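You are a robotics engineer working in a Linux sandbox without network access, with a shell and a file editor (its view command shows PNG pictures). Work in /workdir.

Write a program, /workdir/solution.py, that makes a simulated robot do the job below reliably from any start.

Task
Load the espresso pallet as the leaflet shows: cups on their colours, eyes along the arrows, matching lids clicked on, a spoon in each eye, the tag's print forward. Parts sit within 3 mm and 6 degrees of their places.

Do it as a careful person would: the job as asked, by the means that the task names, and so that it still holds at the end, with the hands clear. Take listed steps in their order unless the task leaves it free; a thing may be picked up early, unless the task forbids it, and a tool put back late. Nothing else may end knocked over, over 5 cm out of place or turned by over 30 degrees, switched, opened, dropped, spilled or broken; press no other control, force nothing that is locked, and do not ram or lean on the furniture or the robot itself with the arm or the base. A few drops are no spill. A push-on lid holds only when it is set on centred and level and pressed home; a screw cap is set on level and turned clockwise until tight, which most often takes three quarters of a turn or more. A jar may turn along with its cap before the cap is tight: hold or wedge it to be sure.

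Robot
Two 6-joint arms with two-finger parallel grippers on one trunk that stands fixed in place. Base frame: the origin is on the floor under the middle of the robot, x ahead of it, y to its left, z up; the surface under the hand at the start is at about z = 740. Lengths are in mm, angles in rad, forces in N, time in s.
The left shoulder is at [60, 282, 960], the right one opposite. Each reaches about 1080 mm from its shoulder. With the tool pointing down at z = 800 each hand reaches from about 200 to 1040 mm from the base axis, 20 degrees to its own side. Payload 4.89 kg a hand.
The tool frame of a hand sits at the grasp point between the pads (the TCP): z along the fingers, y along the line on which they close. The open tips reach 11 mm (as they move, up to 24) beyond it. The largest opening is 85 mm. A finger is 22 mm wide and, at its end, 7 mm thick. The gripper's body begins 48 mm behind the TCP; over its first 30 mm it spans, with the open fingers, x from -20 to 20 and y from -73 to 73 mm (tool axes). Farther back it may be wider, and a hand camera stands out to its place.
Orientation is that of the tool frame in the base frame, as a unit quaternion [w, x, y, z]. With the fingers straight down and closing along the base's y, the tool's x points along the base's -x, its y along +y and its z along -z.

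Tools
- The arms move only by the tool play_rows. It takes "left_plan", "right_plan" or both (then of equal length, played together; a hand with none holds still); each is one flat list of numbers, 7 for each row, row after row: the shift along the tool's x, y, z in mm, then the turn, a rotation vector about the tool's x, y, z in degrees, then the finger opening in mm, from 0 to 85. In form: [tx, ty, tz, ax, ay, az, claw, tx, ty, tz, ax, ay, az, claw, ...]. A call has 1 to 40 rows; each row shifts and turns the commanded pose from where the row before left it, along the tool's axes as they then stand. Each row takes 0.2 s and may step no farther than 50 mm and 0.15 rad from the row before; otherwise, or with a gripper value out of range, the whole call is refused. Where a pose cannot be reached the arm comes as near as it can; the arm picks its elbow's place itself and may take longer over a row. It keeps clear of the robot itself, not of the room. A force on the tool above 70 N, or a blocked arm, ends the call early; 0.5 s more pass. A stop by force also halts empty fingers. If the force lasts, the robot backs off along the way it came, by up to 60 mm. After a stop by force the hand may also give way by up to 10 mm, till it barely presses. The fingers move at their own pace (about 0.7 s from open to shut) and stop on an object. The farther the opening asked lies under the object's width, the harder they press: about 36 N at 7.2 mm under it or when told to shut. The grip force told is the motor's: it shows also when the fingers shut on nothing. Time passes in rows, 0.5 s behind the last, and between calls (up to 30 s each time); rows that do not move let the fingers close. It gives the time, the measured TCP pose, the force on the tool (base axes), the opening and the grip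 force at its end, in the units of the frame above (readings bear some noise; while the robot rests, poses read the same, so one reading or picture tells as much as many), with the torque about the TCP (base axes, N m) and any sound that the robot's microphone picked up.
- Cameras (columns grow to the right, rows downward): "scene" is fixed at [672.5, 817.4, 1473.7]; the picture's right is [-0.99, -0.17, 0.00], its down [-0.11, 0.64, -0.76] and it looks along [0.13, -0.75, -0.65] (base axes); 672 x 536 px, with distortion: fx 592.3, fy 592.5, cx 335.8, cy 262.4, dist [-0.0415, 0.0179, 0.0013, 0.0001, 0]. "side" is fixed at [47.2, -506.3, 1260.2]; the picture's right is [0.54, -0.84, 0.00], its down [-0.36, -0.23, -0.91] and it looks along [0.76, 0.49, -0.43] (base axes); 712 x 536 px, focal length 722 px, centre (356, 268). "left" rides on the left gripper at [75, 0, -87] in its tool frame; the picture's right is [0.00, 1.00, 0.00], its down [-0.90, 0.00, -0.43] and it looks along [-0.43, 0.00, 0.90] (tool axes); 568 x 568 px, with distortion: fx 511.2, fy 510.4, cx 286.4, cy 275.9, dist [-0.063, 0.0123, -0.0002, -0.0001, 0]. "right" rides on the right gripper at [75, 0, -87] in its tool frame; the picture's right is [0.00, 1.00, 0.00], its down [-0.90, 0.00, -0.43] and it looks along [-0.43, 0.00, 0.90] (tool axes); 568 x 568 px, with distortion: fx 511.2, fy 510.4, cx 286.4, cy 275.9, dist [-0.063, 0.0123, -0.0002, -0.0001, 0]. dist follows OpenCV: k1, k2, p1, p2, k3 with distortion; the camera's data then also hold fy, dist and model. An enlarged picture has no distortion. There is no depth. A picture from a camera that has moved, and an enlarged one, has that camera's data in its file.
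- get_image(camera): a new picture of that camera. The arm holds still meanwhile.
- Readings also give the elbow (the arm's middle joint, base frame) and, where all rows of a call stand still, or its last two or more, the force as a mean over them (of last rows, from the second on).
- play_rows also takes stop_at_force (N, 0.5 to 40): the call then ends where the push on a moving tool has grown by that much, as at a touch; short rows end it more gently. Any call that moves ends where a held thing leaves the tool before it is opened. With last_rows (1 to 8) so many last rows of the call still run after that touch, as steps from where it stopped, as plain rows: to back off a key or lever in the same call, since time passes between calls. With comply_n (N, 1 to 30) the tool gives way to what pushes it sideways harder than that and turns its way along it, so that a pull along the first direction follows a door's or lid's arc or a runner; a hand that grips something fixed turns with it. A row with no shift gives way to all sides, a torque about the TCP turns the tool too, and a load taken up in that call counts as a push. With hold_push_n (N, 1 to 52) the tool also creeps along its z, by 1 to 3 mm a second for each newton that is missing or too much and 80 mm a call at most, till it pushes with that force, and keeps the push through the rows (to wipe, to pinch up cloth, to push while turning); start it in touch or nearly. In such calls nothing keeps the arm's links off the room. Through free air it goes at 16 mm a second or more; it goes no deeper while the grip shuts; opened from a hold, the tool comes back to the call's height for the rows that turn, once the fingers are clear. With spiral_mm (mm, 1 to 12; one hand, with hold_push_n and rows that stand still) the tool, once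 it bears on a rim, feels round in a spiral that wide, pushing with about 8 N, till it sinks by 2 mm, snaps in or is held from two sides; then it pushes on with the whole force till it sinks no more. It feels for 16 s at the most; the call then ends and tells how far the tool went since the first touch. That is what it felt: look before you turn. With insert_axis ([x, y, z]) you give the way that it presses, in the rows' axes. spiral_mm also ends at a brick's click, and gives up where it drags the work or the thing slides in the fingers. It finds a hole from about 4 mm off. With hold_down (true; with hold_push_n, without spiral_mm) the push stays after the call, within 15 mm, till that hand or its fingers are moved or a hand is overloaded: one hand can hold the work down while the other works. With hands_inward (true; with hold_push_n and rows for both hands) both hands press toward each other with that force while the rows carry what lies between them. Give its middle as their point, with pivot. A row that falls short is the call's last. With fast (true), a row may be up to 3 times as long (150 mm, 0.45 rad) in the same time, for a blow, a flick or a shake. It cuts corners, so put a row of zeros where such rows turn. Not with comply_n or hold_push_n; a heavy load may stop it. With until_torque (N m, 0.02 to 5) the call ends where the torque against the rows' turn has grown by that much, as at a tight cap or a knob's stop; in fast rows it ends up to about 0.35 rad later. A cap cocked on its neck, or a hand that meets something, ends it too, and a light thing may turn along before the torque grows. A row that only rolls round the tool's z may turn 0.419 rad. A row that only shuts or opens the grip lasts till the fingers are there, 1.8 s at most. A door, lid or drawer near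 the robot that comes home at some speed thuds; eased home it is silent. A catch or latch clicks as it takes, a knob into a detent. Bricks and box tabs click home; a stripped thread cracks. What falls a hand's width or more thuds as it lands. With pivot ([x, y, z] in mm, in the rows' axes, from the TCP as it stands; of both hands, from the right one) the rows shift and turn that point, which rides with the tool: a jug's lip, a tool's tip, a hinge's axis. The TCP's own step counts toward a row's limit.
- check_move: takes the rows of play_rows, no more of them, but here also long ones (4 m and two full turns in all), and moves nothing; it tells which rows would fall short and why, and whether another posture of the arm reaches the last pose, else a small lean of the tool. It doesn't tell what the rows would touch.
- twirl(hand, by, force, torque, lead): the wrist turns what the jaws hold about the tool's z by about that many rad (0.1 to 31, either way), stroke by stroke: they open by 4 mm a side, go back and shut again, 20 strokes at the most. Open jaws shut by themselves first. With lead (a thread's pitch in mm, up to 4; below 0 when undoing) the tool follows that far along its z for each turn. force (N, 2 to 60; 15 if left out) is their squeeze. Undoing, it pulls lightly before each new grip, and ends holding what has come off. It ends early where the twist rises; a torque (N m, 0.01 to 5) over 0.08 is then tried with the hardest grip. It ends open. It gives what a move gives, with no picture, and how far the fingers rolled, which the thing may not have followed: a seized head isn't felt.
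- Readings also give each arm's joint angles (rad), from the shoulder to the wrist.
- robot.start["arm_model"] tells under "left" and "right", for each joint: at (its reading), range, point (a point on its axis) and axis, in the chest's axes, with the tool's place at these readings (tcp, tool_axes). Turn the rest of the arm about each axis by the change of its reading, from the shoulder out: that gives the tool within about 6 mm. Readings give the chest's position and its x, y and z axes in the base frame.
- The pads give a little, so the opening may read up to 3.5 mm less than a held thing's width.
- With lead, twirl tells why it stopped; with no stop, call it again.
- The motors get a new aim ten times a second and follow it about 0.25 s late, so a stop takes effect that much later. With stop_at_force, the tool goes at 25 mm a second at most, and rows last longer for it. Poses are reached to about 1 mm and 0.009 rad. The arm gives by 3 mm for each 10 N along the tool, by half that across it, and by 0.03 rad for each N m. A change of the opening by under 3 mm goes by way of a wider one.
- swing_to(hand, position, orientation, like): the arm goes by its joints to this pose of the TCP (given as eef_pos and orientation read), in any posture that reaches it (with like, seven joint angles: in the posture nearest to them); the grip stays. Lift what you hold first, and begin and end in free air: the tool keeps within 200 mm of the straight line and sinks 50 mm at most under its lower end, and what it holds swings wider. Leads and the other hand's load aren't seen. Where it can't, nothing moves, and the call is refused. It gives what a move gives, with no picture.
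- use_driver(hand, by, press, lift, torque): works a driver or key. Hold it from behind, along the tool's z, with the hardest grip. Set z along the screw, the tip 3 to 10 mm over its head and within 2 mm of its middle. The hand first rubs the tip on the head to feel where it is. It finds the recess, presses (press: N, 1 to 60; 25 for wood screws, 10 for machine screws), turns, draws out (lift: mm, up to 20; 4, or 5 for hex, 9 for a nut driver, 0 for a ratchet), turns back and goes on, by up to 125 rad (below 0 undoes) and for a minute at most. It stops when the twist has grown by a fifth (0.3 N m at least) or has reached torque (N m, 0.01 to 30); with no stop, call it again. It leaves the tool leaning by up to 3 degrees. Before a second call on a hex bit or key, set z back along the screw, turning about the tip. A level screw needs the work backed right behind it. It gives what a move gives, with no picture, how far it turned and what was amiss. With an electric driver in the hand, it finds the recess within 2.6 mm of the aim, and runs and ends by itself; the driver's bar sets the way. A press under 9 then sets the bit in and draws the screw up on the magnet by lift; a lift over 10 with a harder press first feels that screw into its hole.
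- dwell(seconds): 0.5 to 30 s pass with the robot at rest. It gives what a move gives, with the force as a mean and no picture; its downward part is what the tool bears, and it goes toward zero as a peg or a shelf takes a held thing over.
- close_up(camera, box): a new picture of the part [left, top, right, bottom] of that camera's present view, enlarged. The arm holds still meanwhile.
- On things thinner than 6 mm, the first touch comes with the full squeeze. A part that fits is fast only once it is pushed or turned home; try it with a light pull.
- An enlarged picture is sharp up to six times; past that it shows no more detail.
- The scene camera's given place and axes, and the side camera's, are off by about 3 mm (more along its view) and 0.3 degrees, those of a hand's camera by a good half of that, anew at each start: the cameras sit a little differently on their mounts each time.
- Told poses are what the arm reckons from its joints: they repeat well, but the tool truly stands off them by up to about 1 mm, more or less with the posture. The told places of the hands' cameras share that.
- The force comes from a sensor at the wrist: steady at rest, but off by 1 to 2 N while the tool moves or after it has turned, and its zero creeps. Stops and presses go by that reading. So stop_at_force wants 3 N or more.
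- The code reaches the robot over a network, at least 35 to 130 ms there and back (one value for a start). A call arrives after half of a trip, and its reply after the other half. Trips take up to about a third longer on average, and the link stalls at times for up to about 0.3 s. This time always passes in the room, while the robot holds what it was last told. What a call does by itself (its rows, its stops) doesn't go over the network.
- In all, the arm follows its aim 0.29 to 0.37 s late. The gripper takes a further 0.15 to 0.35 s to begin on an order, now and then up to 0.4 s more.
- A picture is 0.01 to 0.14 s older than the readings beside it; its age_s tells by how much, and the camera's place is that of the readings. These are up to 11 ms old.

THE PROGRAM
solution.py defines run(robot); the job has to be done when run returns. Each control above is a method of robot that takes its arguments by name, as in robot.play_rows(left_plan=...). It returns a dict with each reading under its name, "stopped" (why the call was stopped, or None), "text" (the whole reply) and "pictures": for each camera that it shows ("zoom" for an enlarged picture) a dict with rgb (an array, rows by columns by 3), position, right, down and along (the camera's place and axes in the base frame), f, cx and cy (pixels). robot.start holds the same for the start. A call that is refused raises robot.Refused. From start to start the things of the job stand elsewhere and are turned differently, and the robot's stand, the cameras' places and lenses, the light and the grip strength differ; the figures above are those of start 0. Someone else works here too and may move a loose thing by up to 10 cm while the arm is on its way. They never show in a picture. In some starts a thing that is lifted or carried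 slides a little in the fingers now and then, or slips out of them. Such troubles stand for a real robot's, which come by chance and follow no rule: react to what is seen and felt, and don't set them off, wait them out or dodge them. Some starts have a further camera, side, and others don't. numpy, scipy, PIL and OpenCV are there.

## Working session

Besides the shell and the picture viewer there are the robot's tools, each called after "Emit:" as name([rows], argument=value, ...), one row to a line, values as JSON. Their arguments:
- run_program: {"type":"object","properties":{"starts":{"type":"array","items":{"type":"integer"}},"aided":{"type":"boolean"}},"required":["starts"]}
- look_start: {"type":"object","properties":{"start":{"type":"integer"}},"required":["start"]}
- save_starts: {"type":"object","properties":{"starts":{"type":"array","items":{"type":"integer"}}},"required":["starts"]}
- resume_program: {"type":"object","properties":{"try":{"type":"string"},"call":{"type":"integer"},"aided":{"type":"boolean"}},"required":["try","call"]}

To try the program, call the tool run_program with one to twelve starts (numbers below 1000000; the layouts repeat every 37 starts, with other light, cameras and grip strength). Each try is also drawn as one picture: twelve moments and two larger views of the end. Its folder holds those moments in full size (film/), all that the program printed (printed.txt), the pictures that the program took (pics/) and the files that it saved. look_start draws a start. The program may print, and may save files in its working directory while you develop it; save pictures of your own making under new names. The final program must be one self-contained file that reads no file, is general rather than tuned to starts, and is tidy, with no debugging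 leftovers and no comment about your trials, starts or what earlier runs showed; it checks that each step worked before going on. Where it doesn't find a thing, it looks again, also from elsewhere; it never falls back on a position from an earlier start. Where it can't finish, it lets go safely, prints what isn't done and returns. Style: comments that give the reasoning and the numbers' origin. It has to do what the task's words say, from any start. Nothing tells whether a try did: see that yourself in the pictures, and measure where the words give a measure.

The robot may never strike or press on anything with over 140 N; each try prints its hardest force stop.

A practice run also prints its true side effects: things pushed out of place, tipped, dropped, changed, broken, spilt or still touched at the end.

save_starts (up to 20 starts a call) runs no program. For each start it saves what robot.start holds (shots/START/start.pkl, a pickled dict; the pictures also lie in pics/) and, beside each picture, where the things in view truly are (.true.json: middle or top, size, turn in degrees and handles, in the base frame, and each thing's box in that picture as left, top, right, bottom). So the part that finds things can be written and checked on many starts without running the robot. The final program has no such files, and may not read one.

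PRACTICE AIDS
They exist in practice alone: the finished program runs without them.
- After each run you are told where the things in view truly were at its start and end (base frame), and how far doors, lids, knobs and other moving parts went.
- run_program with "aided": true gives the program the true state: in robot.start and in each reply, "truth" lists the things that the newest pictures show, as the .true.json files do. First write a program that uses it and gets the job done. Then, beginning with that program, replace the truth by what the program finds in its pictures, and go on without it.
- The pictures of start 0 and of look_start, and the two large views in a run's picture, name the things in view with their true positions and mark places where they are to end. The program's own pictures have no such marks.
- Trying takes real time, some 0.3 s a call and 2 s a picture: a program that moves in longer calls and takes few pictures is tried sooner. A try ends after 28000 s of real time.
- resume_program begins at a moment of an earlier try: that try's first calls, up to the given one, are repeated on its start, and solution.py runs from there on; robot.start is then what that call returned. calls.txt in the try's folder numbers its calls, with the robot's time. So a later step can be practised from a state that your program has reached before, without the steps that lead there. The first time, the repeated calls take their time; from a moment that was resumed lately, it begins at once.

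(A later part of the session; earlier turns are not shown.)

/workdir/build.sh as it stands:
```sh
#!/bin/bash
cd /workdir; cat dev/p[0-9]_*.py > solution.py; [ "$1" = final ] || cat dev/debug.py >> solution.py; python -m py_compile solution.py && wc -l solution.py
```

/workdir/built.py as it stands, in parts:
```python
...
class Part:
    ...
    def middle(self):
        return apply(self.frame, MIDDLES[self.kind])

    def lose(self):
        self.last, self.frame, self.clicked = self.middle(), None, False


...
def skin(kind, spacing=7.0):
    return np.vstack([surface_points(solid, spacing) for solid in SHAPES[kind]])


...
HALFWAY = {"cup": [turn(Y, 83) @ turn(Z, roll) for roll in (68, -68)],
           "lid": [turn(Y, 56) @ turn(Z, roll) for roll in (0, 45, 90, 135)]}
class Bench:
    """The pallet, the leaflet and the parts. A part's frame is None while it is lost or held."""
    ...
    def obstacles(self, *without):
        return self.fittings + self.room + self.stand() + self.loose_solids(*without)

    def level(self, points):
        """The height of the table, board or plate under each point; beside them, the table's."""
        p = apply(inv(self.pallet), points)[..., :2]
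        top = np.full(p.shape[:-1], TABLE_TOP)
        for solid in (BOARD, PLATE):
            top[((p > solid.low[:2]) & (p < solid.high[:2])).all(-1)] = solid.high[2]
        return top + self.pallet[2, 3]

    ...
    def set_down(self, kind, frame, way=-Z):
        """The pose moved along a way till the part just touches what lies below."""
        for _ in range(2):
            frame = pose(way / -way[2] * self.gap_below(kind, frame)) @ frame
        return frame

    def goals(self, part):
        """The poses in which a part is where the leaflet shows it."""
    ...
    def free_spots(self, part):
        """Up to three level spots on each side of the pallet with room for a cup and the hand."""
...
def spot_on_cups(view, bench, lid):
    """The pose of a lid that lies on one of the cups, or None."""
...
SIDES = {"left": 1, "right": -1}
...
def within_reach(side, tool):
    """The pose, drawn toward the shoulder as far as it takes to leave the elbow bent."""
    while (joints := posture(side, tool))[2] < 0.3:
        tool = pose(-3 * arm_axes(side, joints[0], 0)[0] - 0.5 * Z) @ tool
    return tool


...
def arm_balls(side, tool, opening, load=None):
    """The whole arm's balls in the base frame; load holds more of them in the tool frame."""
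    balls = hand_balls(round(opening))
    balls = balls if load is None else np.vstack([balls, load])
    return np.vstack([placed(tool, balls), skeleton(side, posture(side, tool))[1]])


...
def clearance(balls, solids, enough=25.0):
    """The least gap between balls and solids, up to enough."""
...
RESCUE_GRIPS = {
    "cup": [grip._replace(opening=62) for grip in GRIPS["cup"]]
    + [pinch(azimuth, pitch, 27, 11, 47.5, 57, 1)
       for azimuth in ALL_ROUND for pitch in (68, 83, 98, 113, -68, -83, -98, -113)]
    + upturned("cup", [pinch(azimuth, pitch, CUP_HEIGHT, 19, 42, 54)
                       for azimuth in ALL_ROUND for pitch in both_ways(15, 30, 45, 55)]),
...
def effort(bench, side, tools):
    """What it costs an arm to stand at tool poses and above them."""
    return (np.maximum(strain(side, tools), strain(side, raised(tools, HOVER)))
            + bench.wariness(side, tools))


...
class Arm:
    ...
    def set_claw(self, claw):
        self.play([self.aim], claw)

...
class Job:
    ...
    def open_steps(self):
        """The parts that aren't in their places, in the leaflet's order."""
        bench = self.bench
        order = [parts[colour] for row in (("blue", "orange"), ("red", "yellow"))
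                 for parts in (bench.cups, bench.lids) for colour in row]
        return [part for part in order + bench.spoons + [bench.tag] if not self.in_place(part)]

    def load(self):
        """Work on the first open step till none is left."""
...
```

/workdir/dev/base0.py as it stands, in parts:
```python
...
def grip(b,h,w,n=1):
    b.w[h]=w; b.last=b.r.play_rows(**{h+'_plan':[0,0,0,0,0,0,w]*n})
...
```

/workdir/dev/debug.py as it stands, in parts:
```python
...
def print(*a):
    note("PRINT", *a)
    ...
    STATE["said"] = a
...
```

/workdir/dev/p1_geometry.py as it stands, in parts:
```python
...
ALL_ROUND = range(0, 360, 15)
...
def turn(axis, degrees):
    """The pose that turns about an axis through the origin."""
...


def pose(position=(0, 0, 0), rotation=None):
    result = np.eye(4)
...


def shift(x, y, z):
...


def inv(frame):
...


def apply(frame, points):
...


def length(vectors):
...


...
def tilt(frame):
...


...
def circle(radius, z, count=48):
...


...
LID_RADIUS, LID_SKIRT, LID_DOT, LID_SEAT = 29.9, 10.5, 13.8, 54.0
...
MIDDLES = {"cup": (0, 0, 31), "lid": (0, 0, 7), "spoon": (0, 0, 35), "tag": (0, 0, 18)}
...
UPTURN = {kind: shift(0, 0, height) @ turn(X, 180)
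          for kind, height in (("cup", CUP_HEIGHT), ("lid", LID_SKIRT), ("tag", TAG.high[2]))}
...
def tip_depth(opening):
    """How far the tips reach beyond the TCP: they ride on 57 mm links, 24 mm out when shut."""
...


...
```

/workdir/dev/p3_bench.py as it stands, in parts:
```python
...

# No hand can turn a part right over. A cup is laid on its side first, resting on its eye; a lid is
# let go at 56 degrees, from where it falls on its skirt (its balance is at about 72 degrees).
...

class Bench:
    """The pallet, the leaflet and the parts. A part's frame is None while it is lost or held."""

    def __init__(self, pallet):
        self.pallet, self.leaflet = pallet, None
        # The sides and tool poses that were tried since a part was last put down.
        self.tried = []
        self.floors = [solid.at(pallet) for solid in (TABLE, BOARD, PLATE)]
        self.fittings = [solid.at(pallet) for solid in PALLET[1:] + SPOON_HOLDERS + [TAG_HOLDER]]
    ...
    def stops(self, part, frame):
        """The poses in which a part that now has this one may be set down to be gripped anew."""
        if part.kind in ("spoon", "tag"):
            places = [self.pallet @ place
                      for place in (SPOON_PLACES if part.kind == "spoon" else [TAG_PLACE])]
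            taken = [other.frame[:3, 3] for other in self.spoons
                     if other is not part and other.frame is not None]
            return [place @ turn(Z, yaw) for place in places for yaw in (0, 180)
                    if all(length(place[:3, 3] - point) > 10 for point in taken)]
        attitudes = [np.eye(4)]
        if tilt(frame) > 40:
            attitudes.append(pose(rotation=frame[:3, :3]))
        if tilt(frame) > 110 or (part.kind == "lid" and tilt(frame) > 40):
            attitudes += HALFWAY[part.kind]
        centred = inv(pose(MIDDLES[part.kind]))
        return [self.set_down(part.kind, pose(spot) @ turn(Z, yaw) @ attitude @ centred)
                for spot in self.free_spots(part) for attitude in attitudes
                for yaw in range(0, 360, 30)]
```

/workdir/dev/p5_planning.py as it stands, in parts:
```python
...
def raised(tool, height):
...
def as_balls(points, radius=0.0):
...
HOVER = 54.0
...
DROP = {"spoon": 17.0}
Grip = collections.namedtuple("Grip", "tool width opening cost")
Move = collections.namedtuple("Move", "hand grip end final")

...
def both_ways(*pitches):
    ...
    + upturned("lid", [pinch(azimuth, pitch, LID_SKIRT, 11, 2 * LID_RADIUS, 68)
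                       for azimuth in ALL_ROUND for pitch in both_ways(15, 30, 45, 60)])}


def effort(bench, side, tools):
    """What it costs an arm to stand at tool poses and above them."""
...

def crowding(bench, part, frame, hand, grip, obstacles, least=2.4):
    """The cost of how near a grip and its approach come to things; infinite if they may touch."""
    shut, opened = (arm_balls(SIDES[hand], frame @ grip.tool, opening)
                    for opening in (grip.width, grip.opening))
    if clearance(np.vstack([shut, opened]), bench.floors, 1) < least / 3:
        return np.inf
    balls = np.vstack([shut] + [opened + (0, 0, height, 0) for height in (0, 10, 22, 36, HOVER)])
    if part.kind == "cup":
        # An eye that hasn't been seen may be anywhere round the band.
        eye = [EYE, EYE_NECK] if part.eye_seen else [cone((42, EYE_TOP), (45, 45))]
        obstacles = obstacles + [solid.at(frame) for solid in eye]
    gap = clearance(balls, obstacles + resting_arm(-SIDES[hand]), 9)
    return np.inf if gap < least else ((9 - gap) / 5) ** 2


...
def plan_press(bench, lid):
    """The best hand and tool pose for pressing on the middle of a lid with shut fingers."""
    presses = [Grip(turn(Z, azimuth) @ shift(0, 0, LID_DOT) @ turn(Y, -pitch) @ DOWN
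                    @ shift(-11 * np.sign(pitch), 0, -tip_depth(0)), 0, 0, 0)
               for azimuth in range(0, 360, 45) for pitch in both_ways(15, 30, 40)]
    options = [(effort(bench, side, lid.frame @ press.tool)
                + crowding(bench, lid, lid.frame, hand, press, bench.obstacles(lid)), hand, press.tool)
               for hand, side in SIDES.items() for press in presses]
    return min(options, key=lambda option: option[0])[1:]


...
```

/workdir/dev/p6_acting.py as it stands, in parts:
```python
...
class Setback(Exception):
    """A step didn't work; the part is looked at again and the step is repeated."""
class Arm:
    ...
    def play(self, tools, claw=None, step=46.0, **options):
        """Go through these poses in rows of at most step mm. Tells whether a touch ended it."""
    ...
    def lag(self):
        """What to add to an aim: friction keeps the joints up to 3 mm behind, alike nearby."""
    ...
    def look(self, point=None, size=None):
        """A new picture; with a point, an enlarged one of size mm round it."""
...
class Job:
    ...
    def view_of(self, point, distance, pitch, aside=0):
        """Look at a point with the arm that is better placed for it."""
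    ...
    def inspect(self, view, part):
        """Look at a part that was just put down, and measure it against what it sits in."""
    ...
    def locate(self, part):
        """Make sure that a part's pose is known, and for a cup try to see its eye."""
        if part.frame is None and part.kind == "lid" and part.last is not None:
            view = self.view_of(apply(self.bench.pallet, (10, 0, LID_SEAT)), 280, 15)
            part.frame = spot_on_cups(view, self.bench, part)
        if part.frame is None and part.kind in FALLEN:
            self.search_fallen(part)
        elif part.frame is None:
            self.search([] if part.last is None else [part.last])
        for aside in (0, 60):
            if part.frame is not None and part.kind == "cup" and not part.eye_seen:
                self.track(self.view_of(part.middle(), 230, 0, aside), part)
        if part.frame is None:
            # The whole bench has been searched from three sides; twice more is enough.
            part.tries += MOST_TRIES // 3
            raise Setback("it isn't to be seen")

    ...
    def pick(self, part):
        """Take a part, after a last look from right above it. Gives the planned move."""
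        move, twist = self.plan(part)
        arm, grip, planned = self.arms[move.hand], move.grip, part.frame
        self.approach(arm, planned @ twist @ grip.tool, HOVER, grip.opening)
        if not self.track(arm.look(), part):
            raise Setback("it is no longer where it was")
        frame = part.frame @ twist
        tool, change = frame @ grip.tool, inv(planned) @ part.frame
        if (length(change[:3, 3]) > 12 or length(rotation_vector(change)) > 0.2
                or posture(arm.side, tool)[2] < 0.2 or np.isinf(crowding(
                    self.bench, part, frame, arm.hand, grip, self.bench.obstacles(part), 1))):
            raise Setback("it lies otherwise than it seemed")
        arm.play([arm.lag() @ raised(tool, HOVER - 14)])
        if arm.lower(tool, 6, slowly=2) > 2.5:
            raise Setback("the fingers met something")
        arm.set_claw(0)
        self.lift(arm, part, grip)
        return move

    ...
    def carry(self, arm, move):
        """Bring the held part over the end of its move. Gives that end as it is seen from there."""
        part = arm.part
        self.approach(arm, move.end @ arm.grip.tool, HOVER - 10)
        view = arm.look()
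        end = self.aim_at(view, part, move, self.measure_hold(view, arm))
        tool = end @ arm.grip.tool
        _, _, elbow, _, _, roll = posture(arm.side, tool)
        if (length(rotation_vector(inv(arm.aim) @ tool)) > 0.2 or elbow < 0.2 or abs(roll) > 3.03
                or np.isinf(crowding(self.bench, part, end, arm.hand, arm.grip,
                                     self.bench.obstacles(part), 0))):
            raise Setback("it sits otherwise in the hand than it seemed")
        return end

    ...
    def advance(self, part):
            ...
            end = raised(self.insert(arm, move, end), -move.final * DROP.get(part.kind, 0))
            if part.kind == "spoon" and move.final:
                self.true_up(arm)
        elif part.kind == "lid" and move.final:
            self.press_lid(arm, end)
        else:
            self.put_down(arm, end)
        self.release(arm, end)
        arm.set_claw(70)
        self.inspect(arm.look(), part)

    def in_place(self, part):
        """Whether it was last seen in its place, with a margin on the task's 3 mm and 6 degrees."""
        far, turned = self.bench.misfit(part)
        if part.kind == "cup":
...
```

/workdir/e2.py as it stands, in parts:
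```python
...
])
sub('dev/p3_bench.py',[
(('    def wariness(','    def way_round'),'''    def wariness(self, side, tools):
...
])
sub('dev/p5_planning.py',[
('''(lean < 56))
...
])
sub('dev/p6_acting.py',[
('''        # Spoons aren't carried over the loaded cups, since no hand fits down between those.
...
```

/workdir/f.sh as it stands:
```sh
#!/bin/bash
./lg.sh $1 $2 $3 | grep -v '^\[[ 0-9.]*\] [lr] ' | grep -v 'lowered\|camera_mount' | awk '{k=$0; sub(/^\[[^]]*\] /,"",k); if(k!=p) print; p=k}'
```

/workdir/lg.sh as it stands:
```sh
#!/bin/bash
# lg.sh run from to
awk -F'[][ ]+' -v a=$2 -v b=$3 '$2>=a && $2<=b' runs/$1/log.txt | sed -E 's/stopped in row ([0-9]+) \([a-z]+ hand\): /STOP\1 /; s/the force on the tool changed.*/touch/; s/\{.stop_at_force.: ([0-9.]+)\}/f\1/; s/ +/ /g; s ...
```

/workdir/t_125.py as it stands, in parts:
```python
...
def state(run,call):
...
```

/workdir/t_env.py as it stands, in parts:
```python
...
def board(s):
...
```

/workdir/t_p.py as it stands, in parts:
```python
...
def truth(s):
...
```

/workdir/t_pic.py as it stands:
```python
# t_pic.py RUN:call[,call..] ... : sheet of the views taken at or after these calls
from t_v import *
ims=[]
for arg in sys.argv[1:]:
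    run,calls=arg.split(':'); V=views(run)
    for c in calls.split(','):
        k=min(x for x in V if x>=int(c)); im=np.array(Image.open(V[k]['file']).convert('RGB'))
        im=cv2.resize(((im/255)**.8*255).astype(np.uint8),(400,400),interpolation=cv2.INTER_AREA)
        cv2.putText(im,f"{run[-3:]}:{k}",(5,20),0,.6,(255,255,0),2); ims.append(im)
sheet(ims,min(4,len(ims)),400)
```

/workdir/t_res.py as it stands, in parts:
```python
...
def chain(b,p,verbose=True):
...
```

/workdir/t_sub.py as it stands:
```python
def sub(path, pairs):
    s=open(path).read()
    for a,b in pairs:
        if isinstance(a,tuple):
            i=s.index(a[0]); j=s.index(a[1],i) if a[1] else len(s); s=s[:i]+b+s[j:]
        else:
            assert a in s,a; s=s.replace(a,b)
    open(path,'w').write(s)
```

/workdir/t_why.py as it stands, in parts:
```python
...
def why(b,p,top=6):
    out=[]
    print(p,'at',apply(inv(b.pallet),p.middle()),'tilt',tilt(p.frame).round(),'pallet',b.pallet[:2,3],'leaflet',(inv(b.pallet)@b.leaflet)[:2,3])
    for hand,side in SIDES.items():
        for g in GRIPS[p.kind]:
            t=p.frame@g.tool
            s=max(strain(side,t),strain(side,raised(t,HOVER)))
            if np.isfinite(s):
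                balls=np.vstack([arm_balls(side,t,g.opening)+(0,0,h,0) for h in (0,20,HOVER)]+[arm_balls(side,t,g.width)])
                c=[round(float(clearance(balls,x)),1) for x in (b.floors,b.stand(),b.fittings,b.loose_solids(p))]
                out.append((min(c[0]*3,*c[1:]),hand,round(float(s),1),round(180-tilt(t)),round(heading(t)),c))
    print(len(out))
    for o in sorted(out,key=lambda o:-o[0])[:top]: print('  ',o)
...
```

```bash
cd /workdir && export OMP_NUM_THREADS=1 OPENBLAS_NUM_THREADS=1 && cat > t_r2.py <<'E'
from t_res import *
b=state('024_start115',66)
for name,n in (('orange lid',24*9),('red cup',24*9)):
    p=[p for p in b.parts if str(p)==name][0]; p.eye_seen=True
    spot=b.free_spots(p)[0 if 'cup' in name else -1]; print(name,apply(inv(b.pallet),spot))
    grips=RESCUE_GRIPS[p.kind][-n:]
    cen=inv(pose(MIDDLES[p.kind]))
    for label,att in (('start',UPTURN[p.kind][:3,:3]),('half',HALFWAY[p.kind][0][:3,:3])):
        res={}
        for yaw in range(0,360,30):
            f=b.set_down(p.kind,pose(spot)@turn(Z,yaw)@pose(rotation=att)@cen)
            for k,g in enumerate(grips):
                for hand,side in SIDES.items():
                    t=f@g.tool
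                    if np.isfinite(effort(b,side,t)) and (label=='half' or k<9):
                        c=clearance(np.vstack([arm_balls(side,t,o) for o in (g.width,g.opening)]),b.floors)
                        key=(k//9*15,(0,15,30,45,60,-15,-30,-45,-60)[k%9]); res[key]=max(res.get(key,(-99,)),(round(float(c),1),round(180-tilt(t))))
        print(label,{k:v for k,v in res.items() if label=='start' or abs(k[1])>=45})
E
python t_r2.py
```

```text
orange lid [  15. -235.  -20.]
start {(0, 0): (3.0, 0), (0, 15): (3.0, 15), (0, 30): (3.0, 30), (0, 45): (3.0, 45), (0, 60): (-17.7, 60), (0, -15): (3.0, 15), (0, -30): (3.0, 30), (0, -45): (3.0, 45), (0, -60): (3.0, 60)}
half {(0, 60): (8.7, 64), (15, 60): (1.2, 66), (165, -60): (-23.1, 66), (180, -60): (-21.6, 64), (195, -60): (-23.1, 66), (345, 60): (1.2, 66)}
red cup [-30. 175. -20.]
start {(0, 0): (25.0, 0), (0, 15): (25.0, 15), (0, 30): (25.0, 30), (0, 45): (25.0, 45), (0, 60): (25.0, 55), (0, -15): (25.0, 15), (0, -30): (25.0, 30), (0, -45): (25.0, 45), (0, -60): (25.0, 55)}
half {(15, 60): (-18.0, 65), (30, 45): (-8.6, 62), (30, 60): (-8.4, 55), (45, 45): (-3.6, 56), (45, 60): (-4.0, 47), (60, 45): (-3.0, 52), (60, 60): (-3.9, 43), (75, 45): (-2.5, 52), (75, 60): (-3.6, 43), (90, 45): (-4.0, 56), (90, 60): (-3.8, 47), (105, 45): (-7.7, 62), (105, 60): (-8.1, 55), (120, 60): (-17.2, 64), (195, -60): (-18.0, 65), (210, -45): (-8.6, 62), (210, -60): (-8.4, 55), (225, -45): (-3.6, 56), (225, -60): (-4.0, 47), (240, -45): (-3.0, 52), (240, -60): (-3.9, 43), (255, -45): (-2.5, 52), (255, -60): (-3.6, 43), (270, -45): (-4.0, 56), (270, -60): (-3.8, 47), (285, -45): (-7.7, 62), (285, -60): (-8.1, 55), (300, -60): (-17.2, 64)}
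```

```bash
cd /workdir && export OMP_NUM_THREADS=1 OPENBLAS_NUM_THREADS=1 && cat > e4.py <<'E'
from t_sub import sub
sub('dev/p3_bench.py',[
(('        attitudes = [np.eye(4)]\n',None),'''        attitudes = [(np.eye(4), 0)]
        if tilt(frame) > 40:
            attitudes.append((pose(rotation=frame[:3, :3]), 0))
        if tilt(frame) > (110 if part.kind == "cup" else 40):
            attitudes += HALFWAY[part.kind]
        centred = inv(pose(MIDDLES[part.kind]))
        return [shift(0, 0, height)
                @ self.set_down(part.kind, pose(spot) @ turn(Z, yaw) @ attitude @ centred)
                for spot in self.free_spots(part) for attitude, height in attitudes
                for yaw in range(0, 360, 30)]
'''),
(('# No hand can turn','class Bench'),'''# No hand can turn a part right over. A cup is laid on its side first, resting on its eye. A lid is
# let go at 56 degrees and falls on its skirt, since its balance is at about 72. Both are let go
# as high up as it takes to keep the leaning hand's fingers and camera off the board.
HALFWAY = {"cup": [(turn(Y, 83) @ turn(Z, roll), 6) for roll in (68, -68)],
           "lid": [(turn(Y, 56) @ turn(Z, roll), 24) for roll in (0, 45, 90, 135)]}


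'''),
])
E
python e4.py; python t_res.py; sed -i 's/for g in GRIPS\[p.kind\]/for g in RESCUE_GRIPS[p.kind]/' t_why.py; python t_why.py
```

```text
024_start125 orange cup (True, ['l w48/57 lean16>16 T84>84 6.3s', 'l w54/72 lean47>38 T84>0 0.5s', 'l w54/72 lean10>10 T0>0 0.3s'])
024_start118 blue lid (False, ['FAIL 0.6'])
024_start117 yellow lid (False, ['FAIL 5.8'])
024_start122 yellow cup (False, ['FAIL 3.7'])
024_start126 red lid (False, ['FAIL 6.3'])
024_start115 orange lid (True, ['r w60/68 lean5>5 T169>169 3.9s', 'r w60/68 lean57>66 T169>56 2.2s', 'r w60/76 lean8>8 T0>0 0.2s'])
024_start115 red cup (True, ['r w42/54 lean45>52 T180>83 2.3s', 'r w54/72 lean49>38 T83>0 0.4s'])
blue lid at [150.83  18.24 -15.39] tilt 11.0 pallet [814.9 -35.4] leaflet [174.28 -47.39]
64
   (-5.4, 'right', 1.4, 21, 30, [3.7, -5.4, 17.5, -1.5])
   (-7.1, 'right', 1.4, 21, 30, [2.8, -7.1, 17.6, -1.3])
   (-11.6, 'right', 1.0, 30, 43, [4.2, -11.6, 6.1, -11.4])
yellow lid at [ -55.82 -138.99  -13.  ] tilt 0.0 pallet [864.23  14.28] leaflet [169.99 -45.76]
632
   (2.5, 'right', 1.7, 40, -45, [1.7, 25.0, 2.5, 3.2])
   (2.5, 'right', 1.6, 40, 135, [1.7, 25.0, 2.5, 3.2])
   (1.6, 'right', 1.7, 40, -45, [0.6, 25.0, 1.6, 3.7])
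yellow cup at [15.84  3.25 29.3 ] tilt 67.0 pallet [815.27  14.86] leaflet [186.89 -52.32]
347
   (0.9, 'left', 0.3, 17, -129, [23.8, 25.0, 14.4, 0.9])
   (0.9, 'left', 0.4, 17, 51, [23.8, 25.0, 14.4, 0.9])
   (0.9, 'right', 0.3, 17, -129, [23.8, 25.0, 14.4, 0.9])
red lid at [ 1.44 -2.73 10.56] tilt 7.0 pallet [815.41 -35.41] leaflet [188.66  -0.51]
720
   (-4.1, 'right', 0.6, 15, -178, [3.1, 25.0, -4.1, -2.9])
   (-4.1, 'right', 0.9, 15, 2, [3.1, 25.0, -4.1, -2.9])
   (-4.7, 'right', 0.6, 15, -178, [1.1, 25.0, -4.7, -2.1])
```

```bash
cd /workdir && export OMP_NUM_THREADS=1 OPENBLAS_NUM_THREADS=1 && cat > e5.py <<'E'
from t_sub import sub
sub('dev/p5_planning.py',[
('''Grip = collections.namedtuple("Grip", "tool width opening cost")
''','''# A grip: the tool's pose in the part's frame, the part's width, the opening to come with, what the
# grip costs, and the gap that it keeps to other things. Sight and arm err by about 1 mm each.
Grip = collections.namedtuple("Grip", "tool width opening cost gap", defaults=(0, 2.4))
'''),
('''def crowding(bench, part, frame, hand, grip, obstacles, least=2.4):
    """The cost of how near a grip and its approach come to things; infinite if they may touch."""
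''','''def crowding(bench, part, frame, hand, grip, obstacles, slack=0.0):
    """The cost of how near a grip and its approach come to things; infinite if they may touch."""
    least = grip.gap - slack
'''),
('''                       for azimuth in ALL_ROUND for pitch in both_ways(15, 30, 45, 60)])}
''','''                       for azimuth in ALL_ROUND for pitch in both_ways(15, 30, 45, 60)])}
RESCUE_GRIPS = {kind: [grip._replace(gap=0.3) for grip in grips]
                for kind, grips in RESCUE_GRIPS.items()}
'''),
('-tip_depth(0)), 0, 0, 0)','-tip_depth(0)), 0, 0)'),
])
sub('dev/p6_acting.py',[
('self.bench.obstacles(part), 1))):\n            raise Setback("it lies otherwise than it seemed")\n        arm.play([arm.lag() @ raised(tool, HOVER - 14)])','self.bench.obstacles(part), 1.4))):\n            raise Setback("it lies otherwise than it seemed")\n        arm.play([arm.lag() @ raised(tool, HOVER - 14)])'),
('bench.obstacles(part), 1))):','bench.obstacles(part), 1.4))):'),
('self.bench.obstacles(part), 0))):','self.bench.obstacles(part), 2.4))):'),
])
E
python e5.py; cat > t_mc.py <<'E'
from t_res import *
from t_p import truth
CU,LI,PA=[],[],[]
for s in range(37):
    th=truth(s); tag=[t for t in th if t['name']=='batch tag'][0]; P=np.array(tag['centre'][:2])+(115,-220); PA.append(P)
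    CU+=[np.array(t['centre'][:2])-P for t in th if t['name']=='espresso cup']; LI+=[np.array(t['centre'][:2])-P for t in th if t['name']=='espresso lid']
def layout(rng,ptop,sep):
    P=PA[rng.integers(37)]; b=Bench(shift(*P,768)); b.leaflet=b.pallet@shift(rng.uniform(154,215),rng.uniform(-65,95),-28)@turn(Z,rng.uniform(-8,8))
    pts=[]
    for p in [*b.cups.values(),*b.lids.values()]:
        while True:
            L=CU if p.kind=='cup' else LI; c=L[rng.integers(len(L))]+rng.uniform(-30,30,2)
            if c[0]<-212 or any(length(c-q)<sep for q in pts) or length(c+P)>1130: continue
            att=np.eye(4)
            if p.kind=='cup' and rng.random()<ptop: att=turn(Y,83)@turn(Z,rng.choice([68,-68])) if rng.random()<.85 else turn(Y,57)
            f=b.set_down(p.kind,b.pallet@shift(*c,0)@turn(Z,rng.uniform(0,360))@att@inv(pose(MIDDLES[p.kind])))
            pp=apply(f,skin(p.kind))
            if clearance(as_balls(pp),b.obstacles(p)+b.floors[2:])<8 or np.ptp(b.level(apply(f,circle(30,20,8))))>0: continue
            p.frame=f; pts.append(c); break
    return b
if __name__=='__main__':
  for seed in range(int(sys.argv[1]),int(sys.argv[2])):
    rng=np.random.default_rng(seed); b=layout(rng,float(sys.argv[3]),float(sys.argv[4]))
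    order=[b.cups['blue'],b.cups['orange'],b.lids['blue'],b.lids['orange'],b.cups['red'],b.cups['yellow'],b.lids['red'],b.lids['yellow']]
    for p in order:
        where=apply(inv(b.pallet),p.middle()).round(); T=tilt(p.frame); ok,out=chain(b,p)
        print('OK' if ok else 'BAD',seed,b.pallet[:2,3],p,where[:2],round(T),len(out),out if not ok or len(out)>3 else '',flush=True)
        p.frame=b.goals(p)[0]
E
(timeout 560 python t_mc.py 0 60 0.4 85 > o1.txt &  timeout 560 python t_mc.py 100 160 0.4 85 > o2.txt; wait); cat o1.txt o2.txt | cut -d' ' -f1 | sort | uniq -c; grep -h BAD o1.txt o2.txt | cut -c1-200
```

```text
      3 BAD
    957 OK
BAD 44 [865.  65.] red lid [ 241. -288.] 0 1 ['FAIL 0.3']
BAD 103 [915. -85.] orange cup [193. 272.] 0 1 ['FAIL 0.3']
BAD 106 [915. -85.] blue cup [169. 318.] 83 1 ['FAIL 0.8']
```

```bash
cd /workdir && export OMP_NUM_THREADS=1 OPENBLAS_NUM_THREADS=1 && python - <<'E'
from t_p import *
d=[]
for s in range(37):
    for t in truth(s):
        if t['name'] in('espresso cup','espresso lid'):
            c=np.array(t['centre'][:2]); d.append((round(length(c-(60,420*np.sign(c[1])))),s,t['name'][-3:],c.round().tolist()))
print(sorted(d)[-6:])
E
cat > s5.py <<'E'
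def test(job):
    for arm in job.arms.values():
        arm.set_claw(85); arm.play([within_reach(arm.side, raised(arm.aim, 40))])
    part = job.open_steps()[0]
    old = job.open_steps
    job.open_steps = lambda: [p for p in old() if p is part]
    job.load()
E
python - <<'E'
import pickle
for r in ('115','118','123','122','117','124','127'):
    print(r,[s['call'] for s in pickle.load(open(f'/workdir/runs/024_start{r}/states.pkl','rb'))][:60])
E
grep -n "^8[0-9] \|^9[0-2] " runs/024_start115/calls.txt | head -20
```

```text
[(998, 9, 'lid', [1035.0, -207.0]), (1001, 17, 'cup', [1059.0, 355.0]), (1004, 20, 'cup', [1006.0, 84.0]), (1011, 34, 'cup', [1067.0, 328.0]), (1018, 29, 'cup', [1072.0, 311.0]), (1026, 17, 'lid', [1069.0, -236.0])]
115 [14, 31, 47, 66, 71, 74, 82, 119, 148, 177, 206, 235, 264, 265, 294, 323, 351, 381, 411, 441, 450, 466, 482, 486, 495, 515, 523, 596, 692, 788, 884, 980, 1076, 1172, 1200, 1297, 1374, 1416, 1416, 1416, 1416, 1416, 1418, 1457, 1477, 1486, 1544, 1564, 1574, 1651]
118 [14, 31, 47, 56, 58, 58, 58, 58, 58, 58, 58, 58, 58, 58, 58, 58, 58, 58, 58, 60, 78, 89, 121, 153, 185, 217, 249, 281, 313, 345, 371, 374, 406, 409, 411, 443, 475, 477, 493, 503, 551, 571, 590, 610, 610, 610, 610, 610, 610, 610, 610, 610, 610, 610, 610, 610, 610, 610, 610, 610]
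123 [14, 31, 42, 49, 61, 67, 73, 79, 85, 91, 97, 103, 109, 115, 121, 127, 133, 139, 149, 167, 183, 199, 208, 210, 210, 210, 210, 210, 210, 210, 210, 210, 210, 210, 210, 210, 210, 210, 212, 230, 238, 257, 265, 330, 350, 370, 380, 423, 448]
122 [14, 31, 62, 81, 91, 111, 122, 217, 313, 409, 447, 542, 638, 734, 830, 884, 960, 1056, 1120, 1216, 1276, 1373, 1375, 1380, 1390, 1487, 1487, 1487, 1487, 1487, 1487, 1487, 1487, 1487, 1487, 1487, 1487, 1487, 1487, 1489, 1514, 1535, 1556]
117 [18, 35, 51, 60, 82, 92, 112, 129, 146, 164, 172, 177, 178, 178, 178, 178, 178, 178, 178, 178, 178, 178, 178, 178, 178, 178, 180, 222, 243, 251, 259, 259, 259, 259, 259, 259, 259, 259, 259, 259, 259, 259, 259, 259, 259, 261, 299, 320]
124 [14, 31, 47, 66, 84, 101, 111, 129, 139, 159, 177, 203, 225, 250, 258, 262, 272, 413, 420]
127 [14, 25, 43, 59, 79, 97, 105, 119, 135, 154, 180, 200, 208, 219, 230, 241, 252, 263, 274, 285, 296, 307, 320, 323, 373, 399, 406, 426, 450, 460, 467, 538]
80:80 163.2 s play_rows
81:81 166.8 s play_rows
82:82 167.9 s play_rows
83:83 171.4 s play_rows
84:84 171.6 s get_image
85:85 176.4 s play_rows
86:86 176.5 s get_image
87:87 177.5 s play_rows
88:88 180.4 s play_rows
89:89 182.5 s play_rows
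90:90 183.8 s play_rows
91:91 186.2 s play_rows
92:92 186.3 s get_image
```

```bash
cd /workdir && python mk.py 024_start115 82 s5.py
```

```text
2501 solution.py
```

Emit:
resume_program(try="024_start115", call=82, aided=true)

```text
start 115: the program ran to its end; ended at 275 s after 50 calls; force stops 0; side effects: none; picture: runs/025_start115/film.png
truly, at the start (base frame, mm): espresso cup middle [788.0, 195.0, 779.0], turned -83.0 degrees; tasting spoon middle [715.0, -115.0, 787.0], turned -90.0 degrees; espresso cup middle [887.0, 218.0, 779.0], turned -160.0 degrees; tasting spoon middle [715.0, -165.0, 787.0], turned -90.0 degrees; espresso cup middle [621.0, 81.0, 771.0], turned -176.0 degrees; tasting spoon middle [715.0, -215.0, 787.0], turned -90.0 degrees; espresso cup middle [981.0, 376.0, 771.0], turned 127.0 degrees; tasting spoon middle [715.0, -265.0, 787.0], turned -90.0 degrees; batch tag middle [700.0, 235.0, 766.0], turned -90.0 degrees; espresso lid middle [647.0, -309.0, 752.0], turned -3.0 degrees; espresso lid middle [767.0, -335.0, 752.0], turned 150.0 degrees; espresso lid middle [947.0, -252.0, 754.0], turned 41.0 degrees; espresso lid middle [650.0, -95.0, 753.0], turned 25.0 degrees; espresso pallet middle [815.0, 15.0, 765.0], turned -90.0 degrees; cup set board middle [800.0, 15.0, 768.0], turned -90.0 degrees
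truly, at the end (base frame, mm): espresso cup middle [871.0, 68.0, 799.0], turned 89.0 degrees; tasting spoon middle [715.0, -115.0, 787.0], turned -90.0 degrees; espresso cup middle [872.0, -38.0, 799.0], turned -89.0 degrees; tasting spoon middle [715.0, -165.0, 787.0], turned -90.0 degrees; espresso cup middle [621.0, 81.0, 771.0], turned -176.0 degrees; tasting spoon middle [715.0, -215.0, 787.0], turned -90.0 degrees; espresso cup middle [981.0, 376.0, 771.0], turned 127.0 degrees; tasting spoon middle [715.0, -265.0, 787.0], turned -90.0 degrees; batch tag middle [700.0, 235.0, 766.0], turned -90.0 degrees; espresso lid middle [871.0, 59.0, 829.0], turned 132.0 degrees; espresso lid middle [872.0, -30.0, 829.0], turned 44.0 degrees; espresso lid middle [947.0, -252.0, 754.0], turned 41.0 degrees; espresso lid middle [650.0, -95.0, 753.0], turned 25.0 degrees; espresso pallet middle [815.0, 15.0, 765.0], turned -90.0 degrees; cup set board middle [800.0, 15.0, 768.0], turned -90.0 degrees; cup pallet leaflet middle [1068.0, 95.0, 873.0], turned -89.0 degrees
[12] orange lid: it lies otherwise than it seemed
[27] orange lid: it isn't where it was put
calls 50 t 274.9 cpu 13
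```

```bash
cd /workdir && ./f.sh 025_start115 0 50 | cut -c1-140; python t_pic.py 025_start115:10,13,20,27
```

```text
[0 0.0] mounts [array([0., 0., 0.]), array([0., 0., 0.])]
[4 172.3] LOAD orange lid
[9 185.0] searched; missing []
[9 185.0] PLAN orange lid right final [872. -30.6 822. ] h1.0 T0.0 lean 8/8 cost 0
[12 196.2] track orange lid True [875.3 -142.1 762. ] h-0.0 T180.0 share 0.98 | err [0.3 -0.1 0. ] yaw -170.0 trueT 180 misfit 
[12 196.2] PRINT orange lid: it lies otherwise than it seemed; trying again
[13 197.9] PLAN orange lid right stop [830.7 -226. 796.8] h180.0 T56.0 lean 60/64 cost 0.0
[15 208.1] track orange lid True [875.2 -142.2 762. ] h-0.0 T180.0 share 0.90 | err [0.2 -0.2 0. ] yaw -170.0 trueT 180 misfit 
[21 223.4] hold orange lid moved [-0.1 0.1 -1.1] [-0.2 -0.2 -0.3] share 0.91 | err [0.1 0.3 1. ] yaw 173.4 trueT 56
[21 223.4] goal orange lid shift [0. 0. 0.] turn 0.0 
[27 231.7] track orange lid False None share 0.00 misfit 
[27 231.7] PRINT orange lid: it isn't where it was put; trying again
[32 246.3] searched; missing []
[32 246.3] PLAN orange lid right final [872. -30.6 822. ] h31.0 T0.0 lean 8/8 cost 0
[34 251.6] track orange lid True [829.8 -246.8 748. ] h-0.0 T0.0 share 0.99 | err [-0.2 0.2 0. ] yaw -14.0 trueT 0 misfit 
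[40 261.9] hold orange lid moved [0.3 0.1 -0.4] [-0.6 -0.2 0.1] share 0.98 | err [0.7 -0.1 -0.4] yaw -13.9 trueT 1
[40 261.9] goal orange lid shift [-0.5 0.7 0. ] turn 0.0 | err [0.6 -0.9 0. ] yaw -0.0 trueT 0
[50 274.9] track orange lid True [872.1 -30.1 821.3] h31.0 T0.2 share 1.00 | err [0.1 -0.1 -0.7] yaw -13.0 trueT 0 misfit [0.8 0.2]
[50 274.9] INSPECT orange lid [0.1 0.2] ok
```

View /workdir/v/a.png

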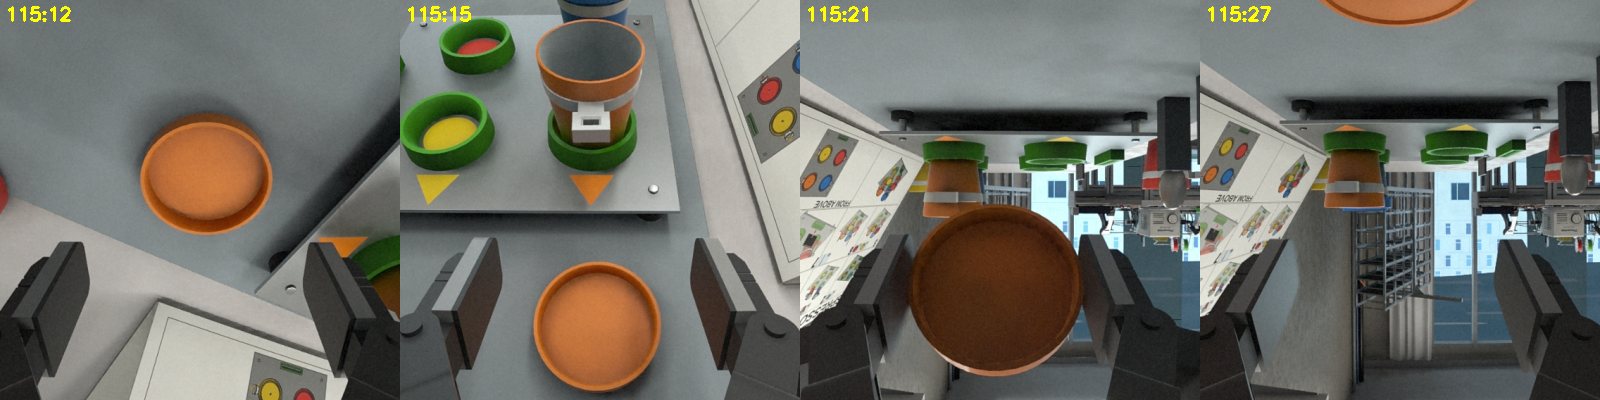

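```bash
cd /workdir && cat > e6.py <<'E'
from t_sub import sub
sub('dev/p6_acting.py',[
('''        if part.frame is None and part.kind == "lid" and part.last is not None:
            view = self.view_of(apply(self.bench.pallet, (10, 0, LID_SEAT)), 280, 15)
            part.frame = spot_on_cups(view, self.bench, part)
''','''        over_cups = apply(self.bench.pallet, (10, 0, LID_SEAT))
        if (part.frame is None and part.kind == "lid" and part.last is not None
                and length((part.last - over_cups)[:2]) < 160):
            part.frame = spot_on_cups(self.view_of(over_cups, 280, 15), self.bench, part)
'''),
('''        arm.set_claw(70)
        self.inspect(arm.look(), part)
''','''        arm.set_claw(70)
        if part.kind == "lid" and tilt(end) > 40:
            # It has tipped over, out of this camera's sight.
            return part.lose()
        self.inspect(arm.look(), part)
'''),
])
E
python e6.py; cat > one.sh <<'E'
#!/bin/bash
# one.sh RUN CALL "part name"
cat > s5.py <<F
def test(job):
    for arm in job.arms.values():
        if arm.aim[2, 3] < 900: arm.play([within_reach(arm.side, raised(arm.aim, 40))])
    old = job.open_steps
    job.open_steps = lambda: [p for p in old() if str(p) == "$3"]
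    job.load()
F
python mk.py $1 $2 s5.py
E
chmod +x one.sh; ./one.sh 024_start118 89 "red cup"
```

```text
2505 solution.py
```

Emit:
resume_program(try="024_start118", call=89, aided=true)

```text
start 118: the program ran to its end; ended at 273 s after 34 calls; force stops 0; side effects: none; picture: runs/026_start118/film.png
truly, at the start (base frame, mm): espresso cup middle [925.0, 226.0, 779.0], turned 18.0 degrees; tasting spoon middle [715.0, -165.0, 787.0], turned -90.0 degrees; espresso cup middle [682.0, 271.0, 779.0], turned -61.0 degrees; tasting spoon middle [715.0, -215.0, 787.0], turned -90.0 degrees; espresso cup middle [644.0, 28.0, 776.0], turned 35.0 degrees; tasting spoon middle [715.0, -265.0, 787.0], turned -90.0 degrees; espresso cup middle [803.0, 166.0, 779.0], turned 16.0 degrees; tasting spoon middle [715.0, -315.0, 787.0], turned -90.0 degrees; batch tag middle [700.0, 185.0, 766.0], turned -90.0 degrees; espresso lid middle [886.0, -229.0, 755.0], turned 81.0 degrees; espresso lid middle [648.0, -255.0, 753.0], turned -39.0 degrees; espresso lid middle [633.0, -98.0, 751.0], turned -147.0 degrees; espresso lid middle [793.0, -455.0, 747.0], turned 47.0 degrees; espresso pallet middle [815.0, -35.0, 765.0], turned -90.0 degrees; cup set board middle [800.0, -35.0, 768.0], turned -90.0 degrees
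truly, at the end (base frame, mm): espresso cup middle [871.0, 19.0, 799.0], turned 90.0 degrees; tasting spoon middle [715.0, -165.0, 787.0], turned -90.0 degrees; espresso cup middle [871.0, -88.0, 799.0], turned -89.0 degrees; tasting spoon middle [715.0, -215.0, 787.0], turned -90.0 degrees; espresso cup middle [782.0, 19.0, 799.0], turned 91.0 degrees; tasting spoon middle [715.0, -265.0, 787.0], turned -90.0 degrees; espresso cup middle [803.0, 166.0, 779.0], turned 16.0 degrees; tasting spoon middle [715.0, -315.0, 787.0], turned -90.0 degrees; batch tag middle [700.0, 185.0, 766.0], turned -90.0 degrees; espresso lid middle [956.0, -21.0, 754.0], turned 177.0 degrees; espresso lid middle [871.0, -79.0, 829.0], turned -144.0 degrees; espresso lid middle [633.0, -98.0, 751.0], turned -147.0 degrees; espresso lid middle [793.0, -455.0, 747.0], turned 47.0 degrees; espresso pallet middle [815.0, -35.0, 765.0], turned -90.0 degrees; cup set board middle [800.0, -35.0, 768.0], turned -90.0 degrees; cup pallet leaflet middle [1085.0, -74.0, 873.0], turned -84.0 degrees
calls 34 t 272.8 cpu 8
```

```bash
cd /workdir && ./f.sh 026_start118 0 200 | cut -c1-130 | grep -v "goal\|hold"; ./one.sh 024_start117 172 "yellow lid"
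```

```text
[0 0.0] mounts [array([0., 0., 0.]), array([0., 0., 0.])]
[0 0.0] LOAD red cup
[2 199.0] searched; missing []
[4 203.3] track red cup True [681.4 100.1 810. ] h-2.1 T180.0 eye share 0.93 | err [0.3 -0.2 0. ] yaw -0.1 trueT 180 misfit 
[4 203.3] PLAN red cup right stop [845.1 -297.1 773.2] h-152.8 T83.0 lean 45/52 cost 0.0
[7 215.6] track red cup True [681.7 102.1 810. ] h-2.4 T180.0 eye share 0.89 | err [0.7 1.7 0. ] yaw -0.4 trueT 180 misfit 
[19 238.6] track red cup True [846.6 -296.6 767. ] h-152.2 T81.9 eye share 0.93 | err [0.4 0.8 0.1] yaw -0.2 trueT 83 misfit 
[19 238.6] INSPECT red cup [288.1 121.5] NOT OK
[19 238.6] PLAN red cup right final [780.9 9.6 768. ] h90.0 T0.0 lean 44/38 cost 0.6
[22 250.7] track red cup True [846.3 -296.8 766.6] h-152.4 T82.4 eye share 0.93 | err [0.2 0.8 -0.6] yaw -0.4 trueT 83 misfit 
[34 272.8] track red cup True [782.8 11.9 768. ] h90.8 T0.0 eye share 0.84 | err [0.7 1.9 0. ] yaw -0.2 trueT 0 misfit [3. 0.9]
[34 272.8] INSPECT red cup [1.4 0.9] ok
2505 solution.py
```

Emit:
resume_program(try="024_start117", call=172, aided=true)

```text
start 117: the program ran to its end; ended at 398 s after 7 calls; force stops 0; side effects: none; picture: runs/027_start117/film.png
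truly, at the start (base frame, mm): espresso cup middle [956.0, 438.0, 771.0], turned 97.0 degrees; tasting spoon middle [765.0, -115.0, 787.0], turned -90.0 degrees; espresso cup middle [923.0, 261.0, 779.0], turned -126.0 degrees; tasting spoon middle [765.0, -165.0, 787.0], turned -90.0 degrees; espresso cup middle [685.0, 268.0, 771.0], turned -98.0 degrees; tasting spoon middle [765.0, -215.0, 787.0], turned -90.0 degrees; espresso cup middle [660.0, 52.0, 771.0], turned -136.0 degrees; tasting spoon middle [765.0, -265.0, 787.0], turned -90.0 degrees; batch tag middle [750.0, 235.0, 766.0], turned -90.0 degrees; espresso lid middle [850.0, -135.0, 755.0], turned 88.0 degrees; espresso lid middle [778.0, -386.0, 747.0], turned -115.0 degrees; espresso lid middle [841.0, -245.0, 755.0], turned -159.0 degrees; espresso lid middle [677.0, -242.0, 747.0], turned 40.0 degrees
truly, at the end (base frame, mm): espresso cup middle [921.0, 67.0, 799.0], turned 90.0 degrees; tasting spoon middle [765.0, -115.0, 787.0], turned -90.0 degrees; espresso cup middle [920.0, -38.0, 799.0], turned -90.0 degrees; tasting spoon middle [765.0, -165.0, 787.0], turned -90.0 degrees; espresso cup middle [831.0, 68.0, 799.0], turned 90.0 degrees; tasting spoon middle [765.0, -215.0, 787.0], turned -90.0 degrees; espresso cup middle [830.0, -39.0, 799.0], turned -99.0 degrees; tasting spoon middle [765.0, -265.0, 787.0], turned -90.0 degrees; batch tag middle [750.0, 235.0, 766.0], turned -90.0 degrees; espresso lid middle [921.0, 59.0, 829.0], turned 102.0 degrees; espresso lid middle [920.0, -29.0, 829.0], turned -3.0 degrees; espresso lid middle [831.0, 59.0, 829.0], turned -129.0 degrees; espresso lid middle [807.0, -124.0, 755.0], turned -138.0 degrees
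[5] yellow lid: no grip leads to its place
[5] FAILED the yellow lid can't be brought to its place
calls 7 t 398.3 cpu 56
```

```bash
cd /workdir && ./f.sh 027_start117 0 200 | cut -c1-130 | grep -v "goal\|hold"; ./one.sh 024_start123 42 "orange cup"
```

```text
[0 0.0] mounts [array([0., 0., 0.]), array([0., 0., 0.])]
[1 357.9] LOAD yellow lid
[5 363.5] searched; missing []
[5 363.5] PRINT yellow lid: no grip leads to its place; trying again
[5 363.5] PRINT FAILED the yellow lid can't be brought to its place
2505 solution.py
```

Emit:
resume_program(try="024_start123", call=42, aided=true)

```text
start 123: the program ran to its end; ended at 177 s after 41 calls; force stops 0; side effects: none; picture: runs/028_start123/film.png
truly, at the start (base frame, mm): espresso cup middle [840.0, 159.0, 779.0], turned 19.0 degrees; tasting spoon middle [715.0, -165.0, 787.0], turned -90.0 degrees; espresso cup middle [985.0, 307.0, 760.0], turned -32.0 degrees; tasting spoon middle [715.0, -215.0, 787.0], turned -90.0 degrees; espresso cup middle [786.0, 292.0, 779.0], turned 98.0 degrees; tasting spoon middle [715.0, -265.0, 787.0], turned -90.0 degrees; espresso cup middle [679.0, 289.0, 779.0], turned -142.0 degrees; tasting spoon middle [715.0, -315.0, 787.0], turned -90.0 degrees; batch tag middle [700.0, 185.0, 766.0], turned -90.0 degrees; espresso lid middle [626.0, -211.0, 747.0], turned -163.0 degrees; espresso lid middle [764.0, -379.0, 753.0], turned 80.0 degrees; espresso lid middle [888.0, -334.0, 755.0], turned -36.0 degrees; espresso lid middle [647.0, -48.0, 753.0], turned -132.0 degrees; espresso pallet middle [815.0, -35.0, 765.0], turned -90.0 degrees; cup set board middle [800.0, -35.0, 768.0], turned -90.0 degrees
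truly, at the end (base frame, mm): espresso cup middle [871.0, 18.0, 799.0], turned 90.0 degrees; tasting spoon middle [715.0, -165.0, 787.0], turned -90.0 degrees; espresso cup middle [871.0, -89.0, 799.0], turned -90.0 degrees; tasting spoon middle [715.0, -215.0, 787.0], turned -90.0 degrees; espresso cup middle [786.0, 292.0, 779.0], turned 98.0 degrees; tasting spoon middle [715.0, -265.0, 787.0], turned -90.0 degrees; espresso cup middle [679.0, 289.0, 779.0], turned -142.0 degrees; tasting spoon middle [715.0, -315.0, 787.0], turned -90.0 degrees; batch tag middle [700.0, 185.0, 766.0], turned -90.0 degrees; espresso lid middle [626.0, -211.0, 747.0], turned -163.0 degrees; espresso lid middle [764.0, -379.0, 753.0], turned 80.0 degrees; espresso lid middle [888.0, -334.0, 755.0], turned -36.0 degrees; espresso lid middle [647.0, -48.0, 753.0], turned -132.0 degrees; espresso pallet middle [815.0, -35.0, 765.0], turned -90.0 degrees; cup set board middle [800.0, -35.0, 768.0], turned -90.0 degrees; cup pallet leaflet middle [1124.0, -28.0, 873.0], turned -96.0 degrees
[6] orange cup: it lies otherwise than it seemed
calls 41 t 177.2 cpu 8
```

```bash
cd /workdir && ./f.sh 028_start123 0 200 | cut -c1-130 | grep -v "goal\|hold"
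```

```text
[0 0.0] mounts [array([0., 0., 0.]), array([0., 0., 0.])]
[0 0.0] LOAD orange cup
[2 96.7] searched; missing []
[4 102.5] track orange cup True [918.7 158.1 765.4] h149.4 T67.4 eye share 1.00 | err [-8.5 0.7 14.9] yaw 116.4 trueT 68 misfit 
[4 102.5] PLAN orange cup left stop [798. 164.7 765.4] h-0.6 T67.4 lean 21/21 cost 0
[6 106.4] track orange cup True [919.1 158.3 765.4] h174.3 T67.2 eye share 0.97 | err [-7.1 -1.9 16.3] yaw 141.3 trueT 68 misfit 
[6 106.4] PRINT orange cup: it lies otherwise than it seemed; trying again
[7 108.2] PLAN orange cup left stop [783.6 167.8 765.4] h54.3 T67.2 lean 16/16 cost 0
[9 110.8] track orange cup True [918.6 158.1 765.6] h172.1 T68.9 eye share 0.90 | err [-7.1 -1.9 15.8] yaw 139.1 trueT 68 misfit 
[22 131.7] track orange cup True [782.7 163.6 763.9] h90.2 T57.7 eye share 0.98 | err [-0.3 8.2 16.1] yaw 178.2 trueT 58 misfit 
[22 131.7] INSPECT orange cup [237.1 178.9] NOT OK
[22 131.7] PLAN orange cup right final [870.6 -80.9 768. ] h-90.1 T0.0 lean 28/30 cost 0
[25 143.9] track orange cup True [782.3 164.8 764.1] h-88.0 T58.8 eye share 0.97 | err [-0.3 -0.4 0.5] yaw 0.0 trueT 58 misfit 
[25 143.9] PRINT orange cup: it lies otherwise than it seemed; trying again
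[26 145.7] PLAN orange cup left final [870.6 -80.9 768. ] h-90.1 T0.0 lean 30/30 cost 0
[29 157.4] track orange cup True [782.7 164.1 764. ] h-88.0 T57.9 eye share 0.97 | err [-0.1 -0.9 0.8] yaw 0.0 trueT 58 misfit 
[41 177.2] track orange cup True [871.1 -81.9 768. ] h-90.0 T0.0 eye share 0.81 | err [0.1 -1.9 0. ] yaw -0.0 trueT 0 misfit [1.1 
[41 177.2] INSPECT orange cup [1.1 0.1] ok
```

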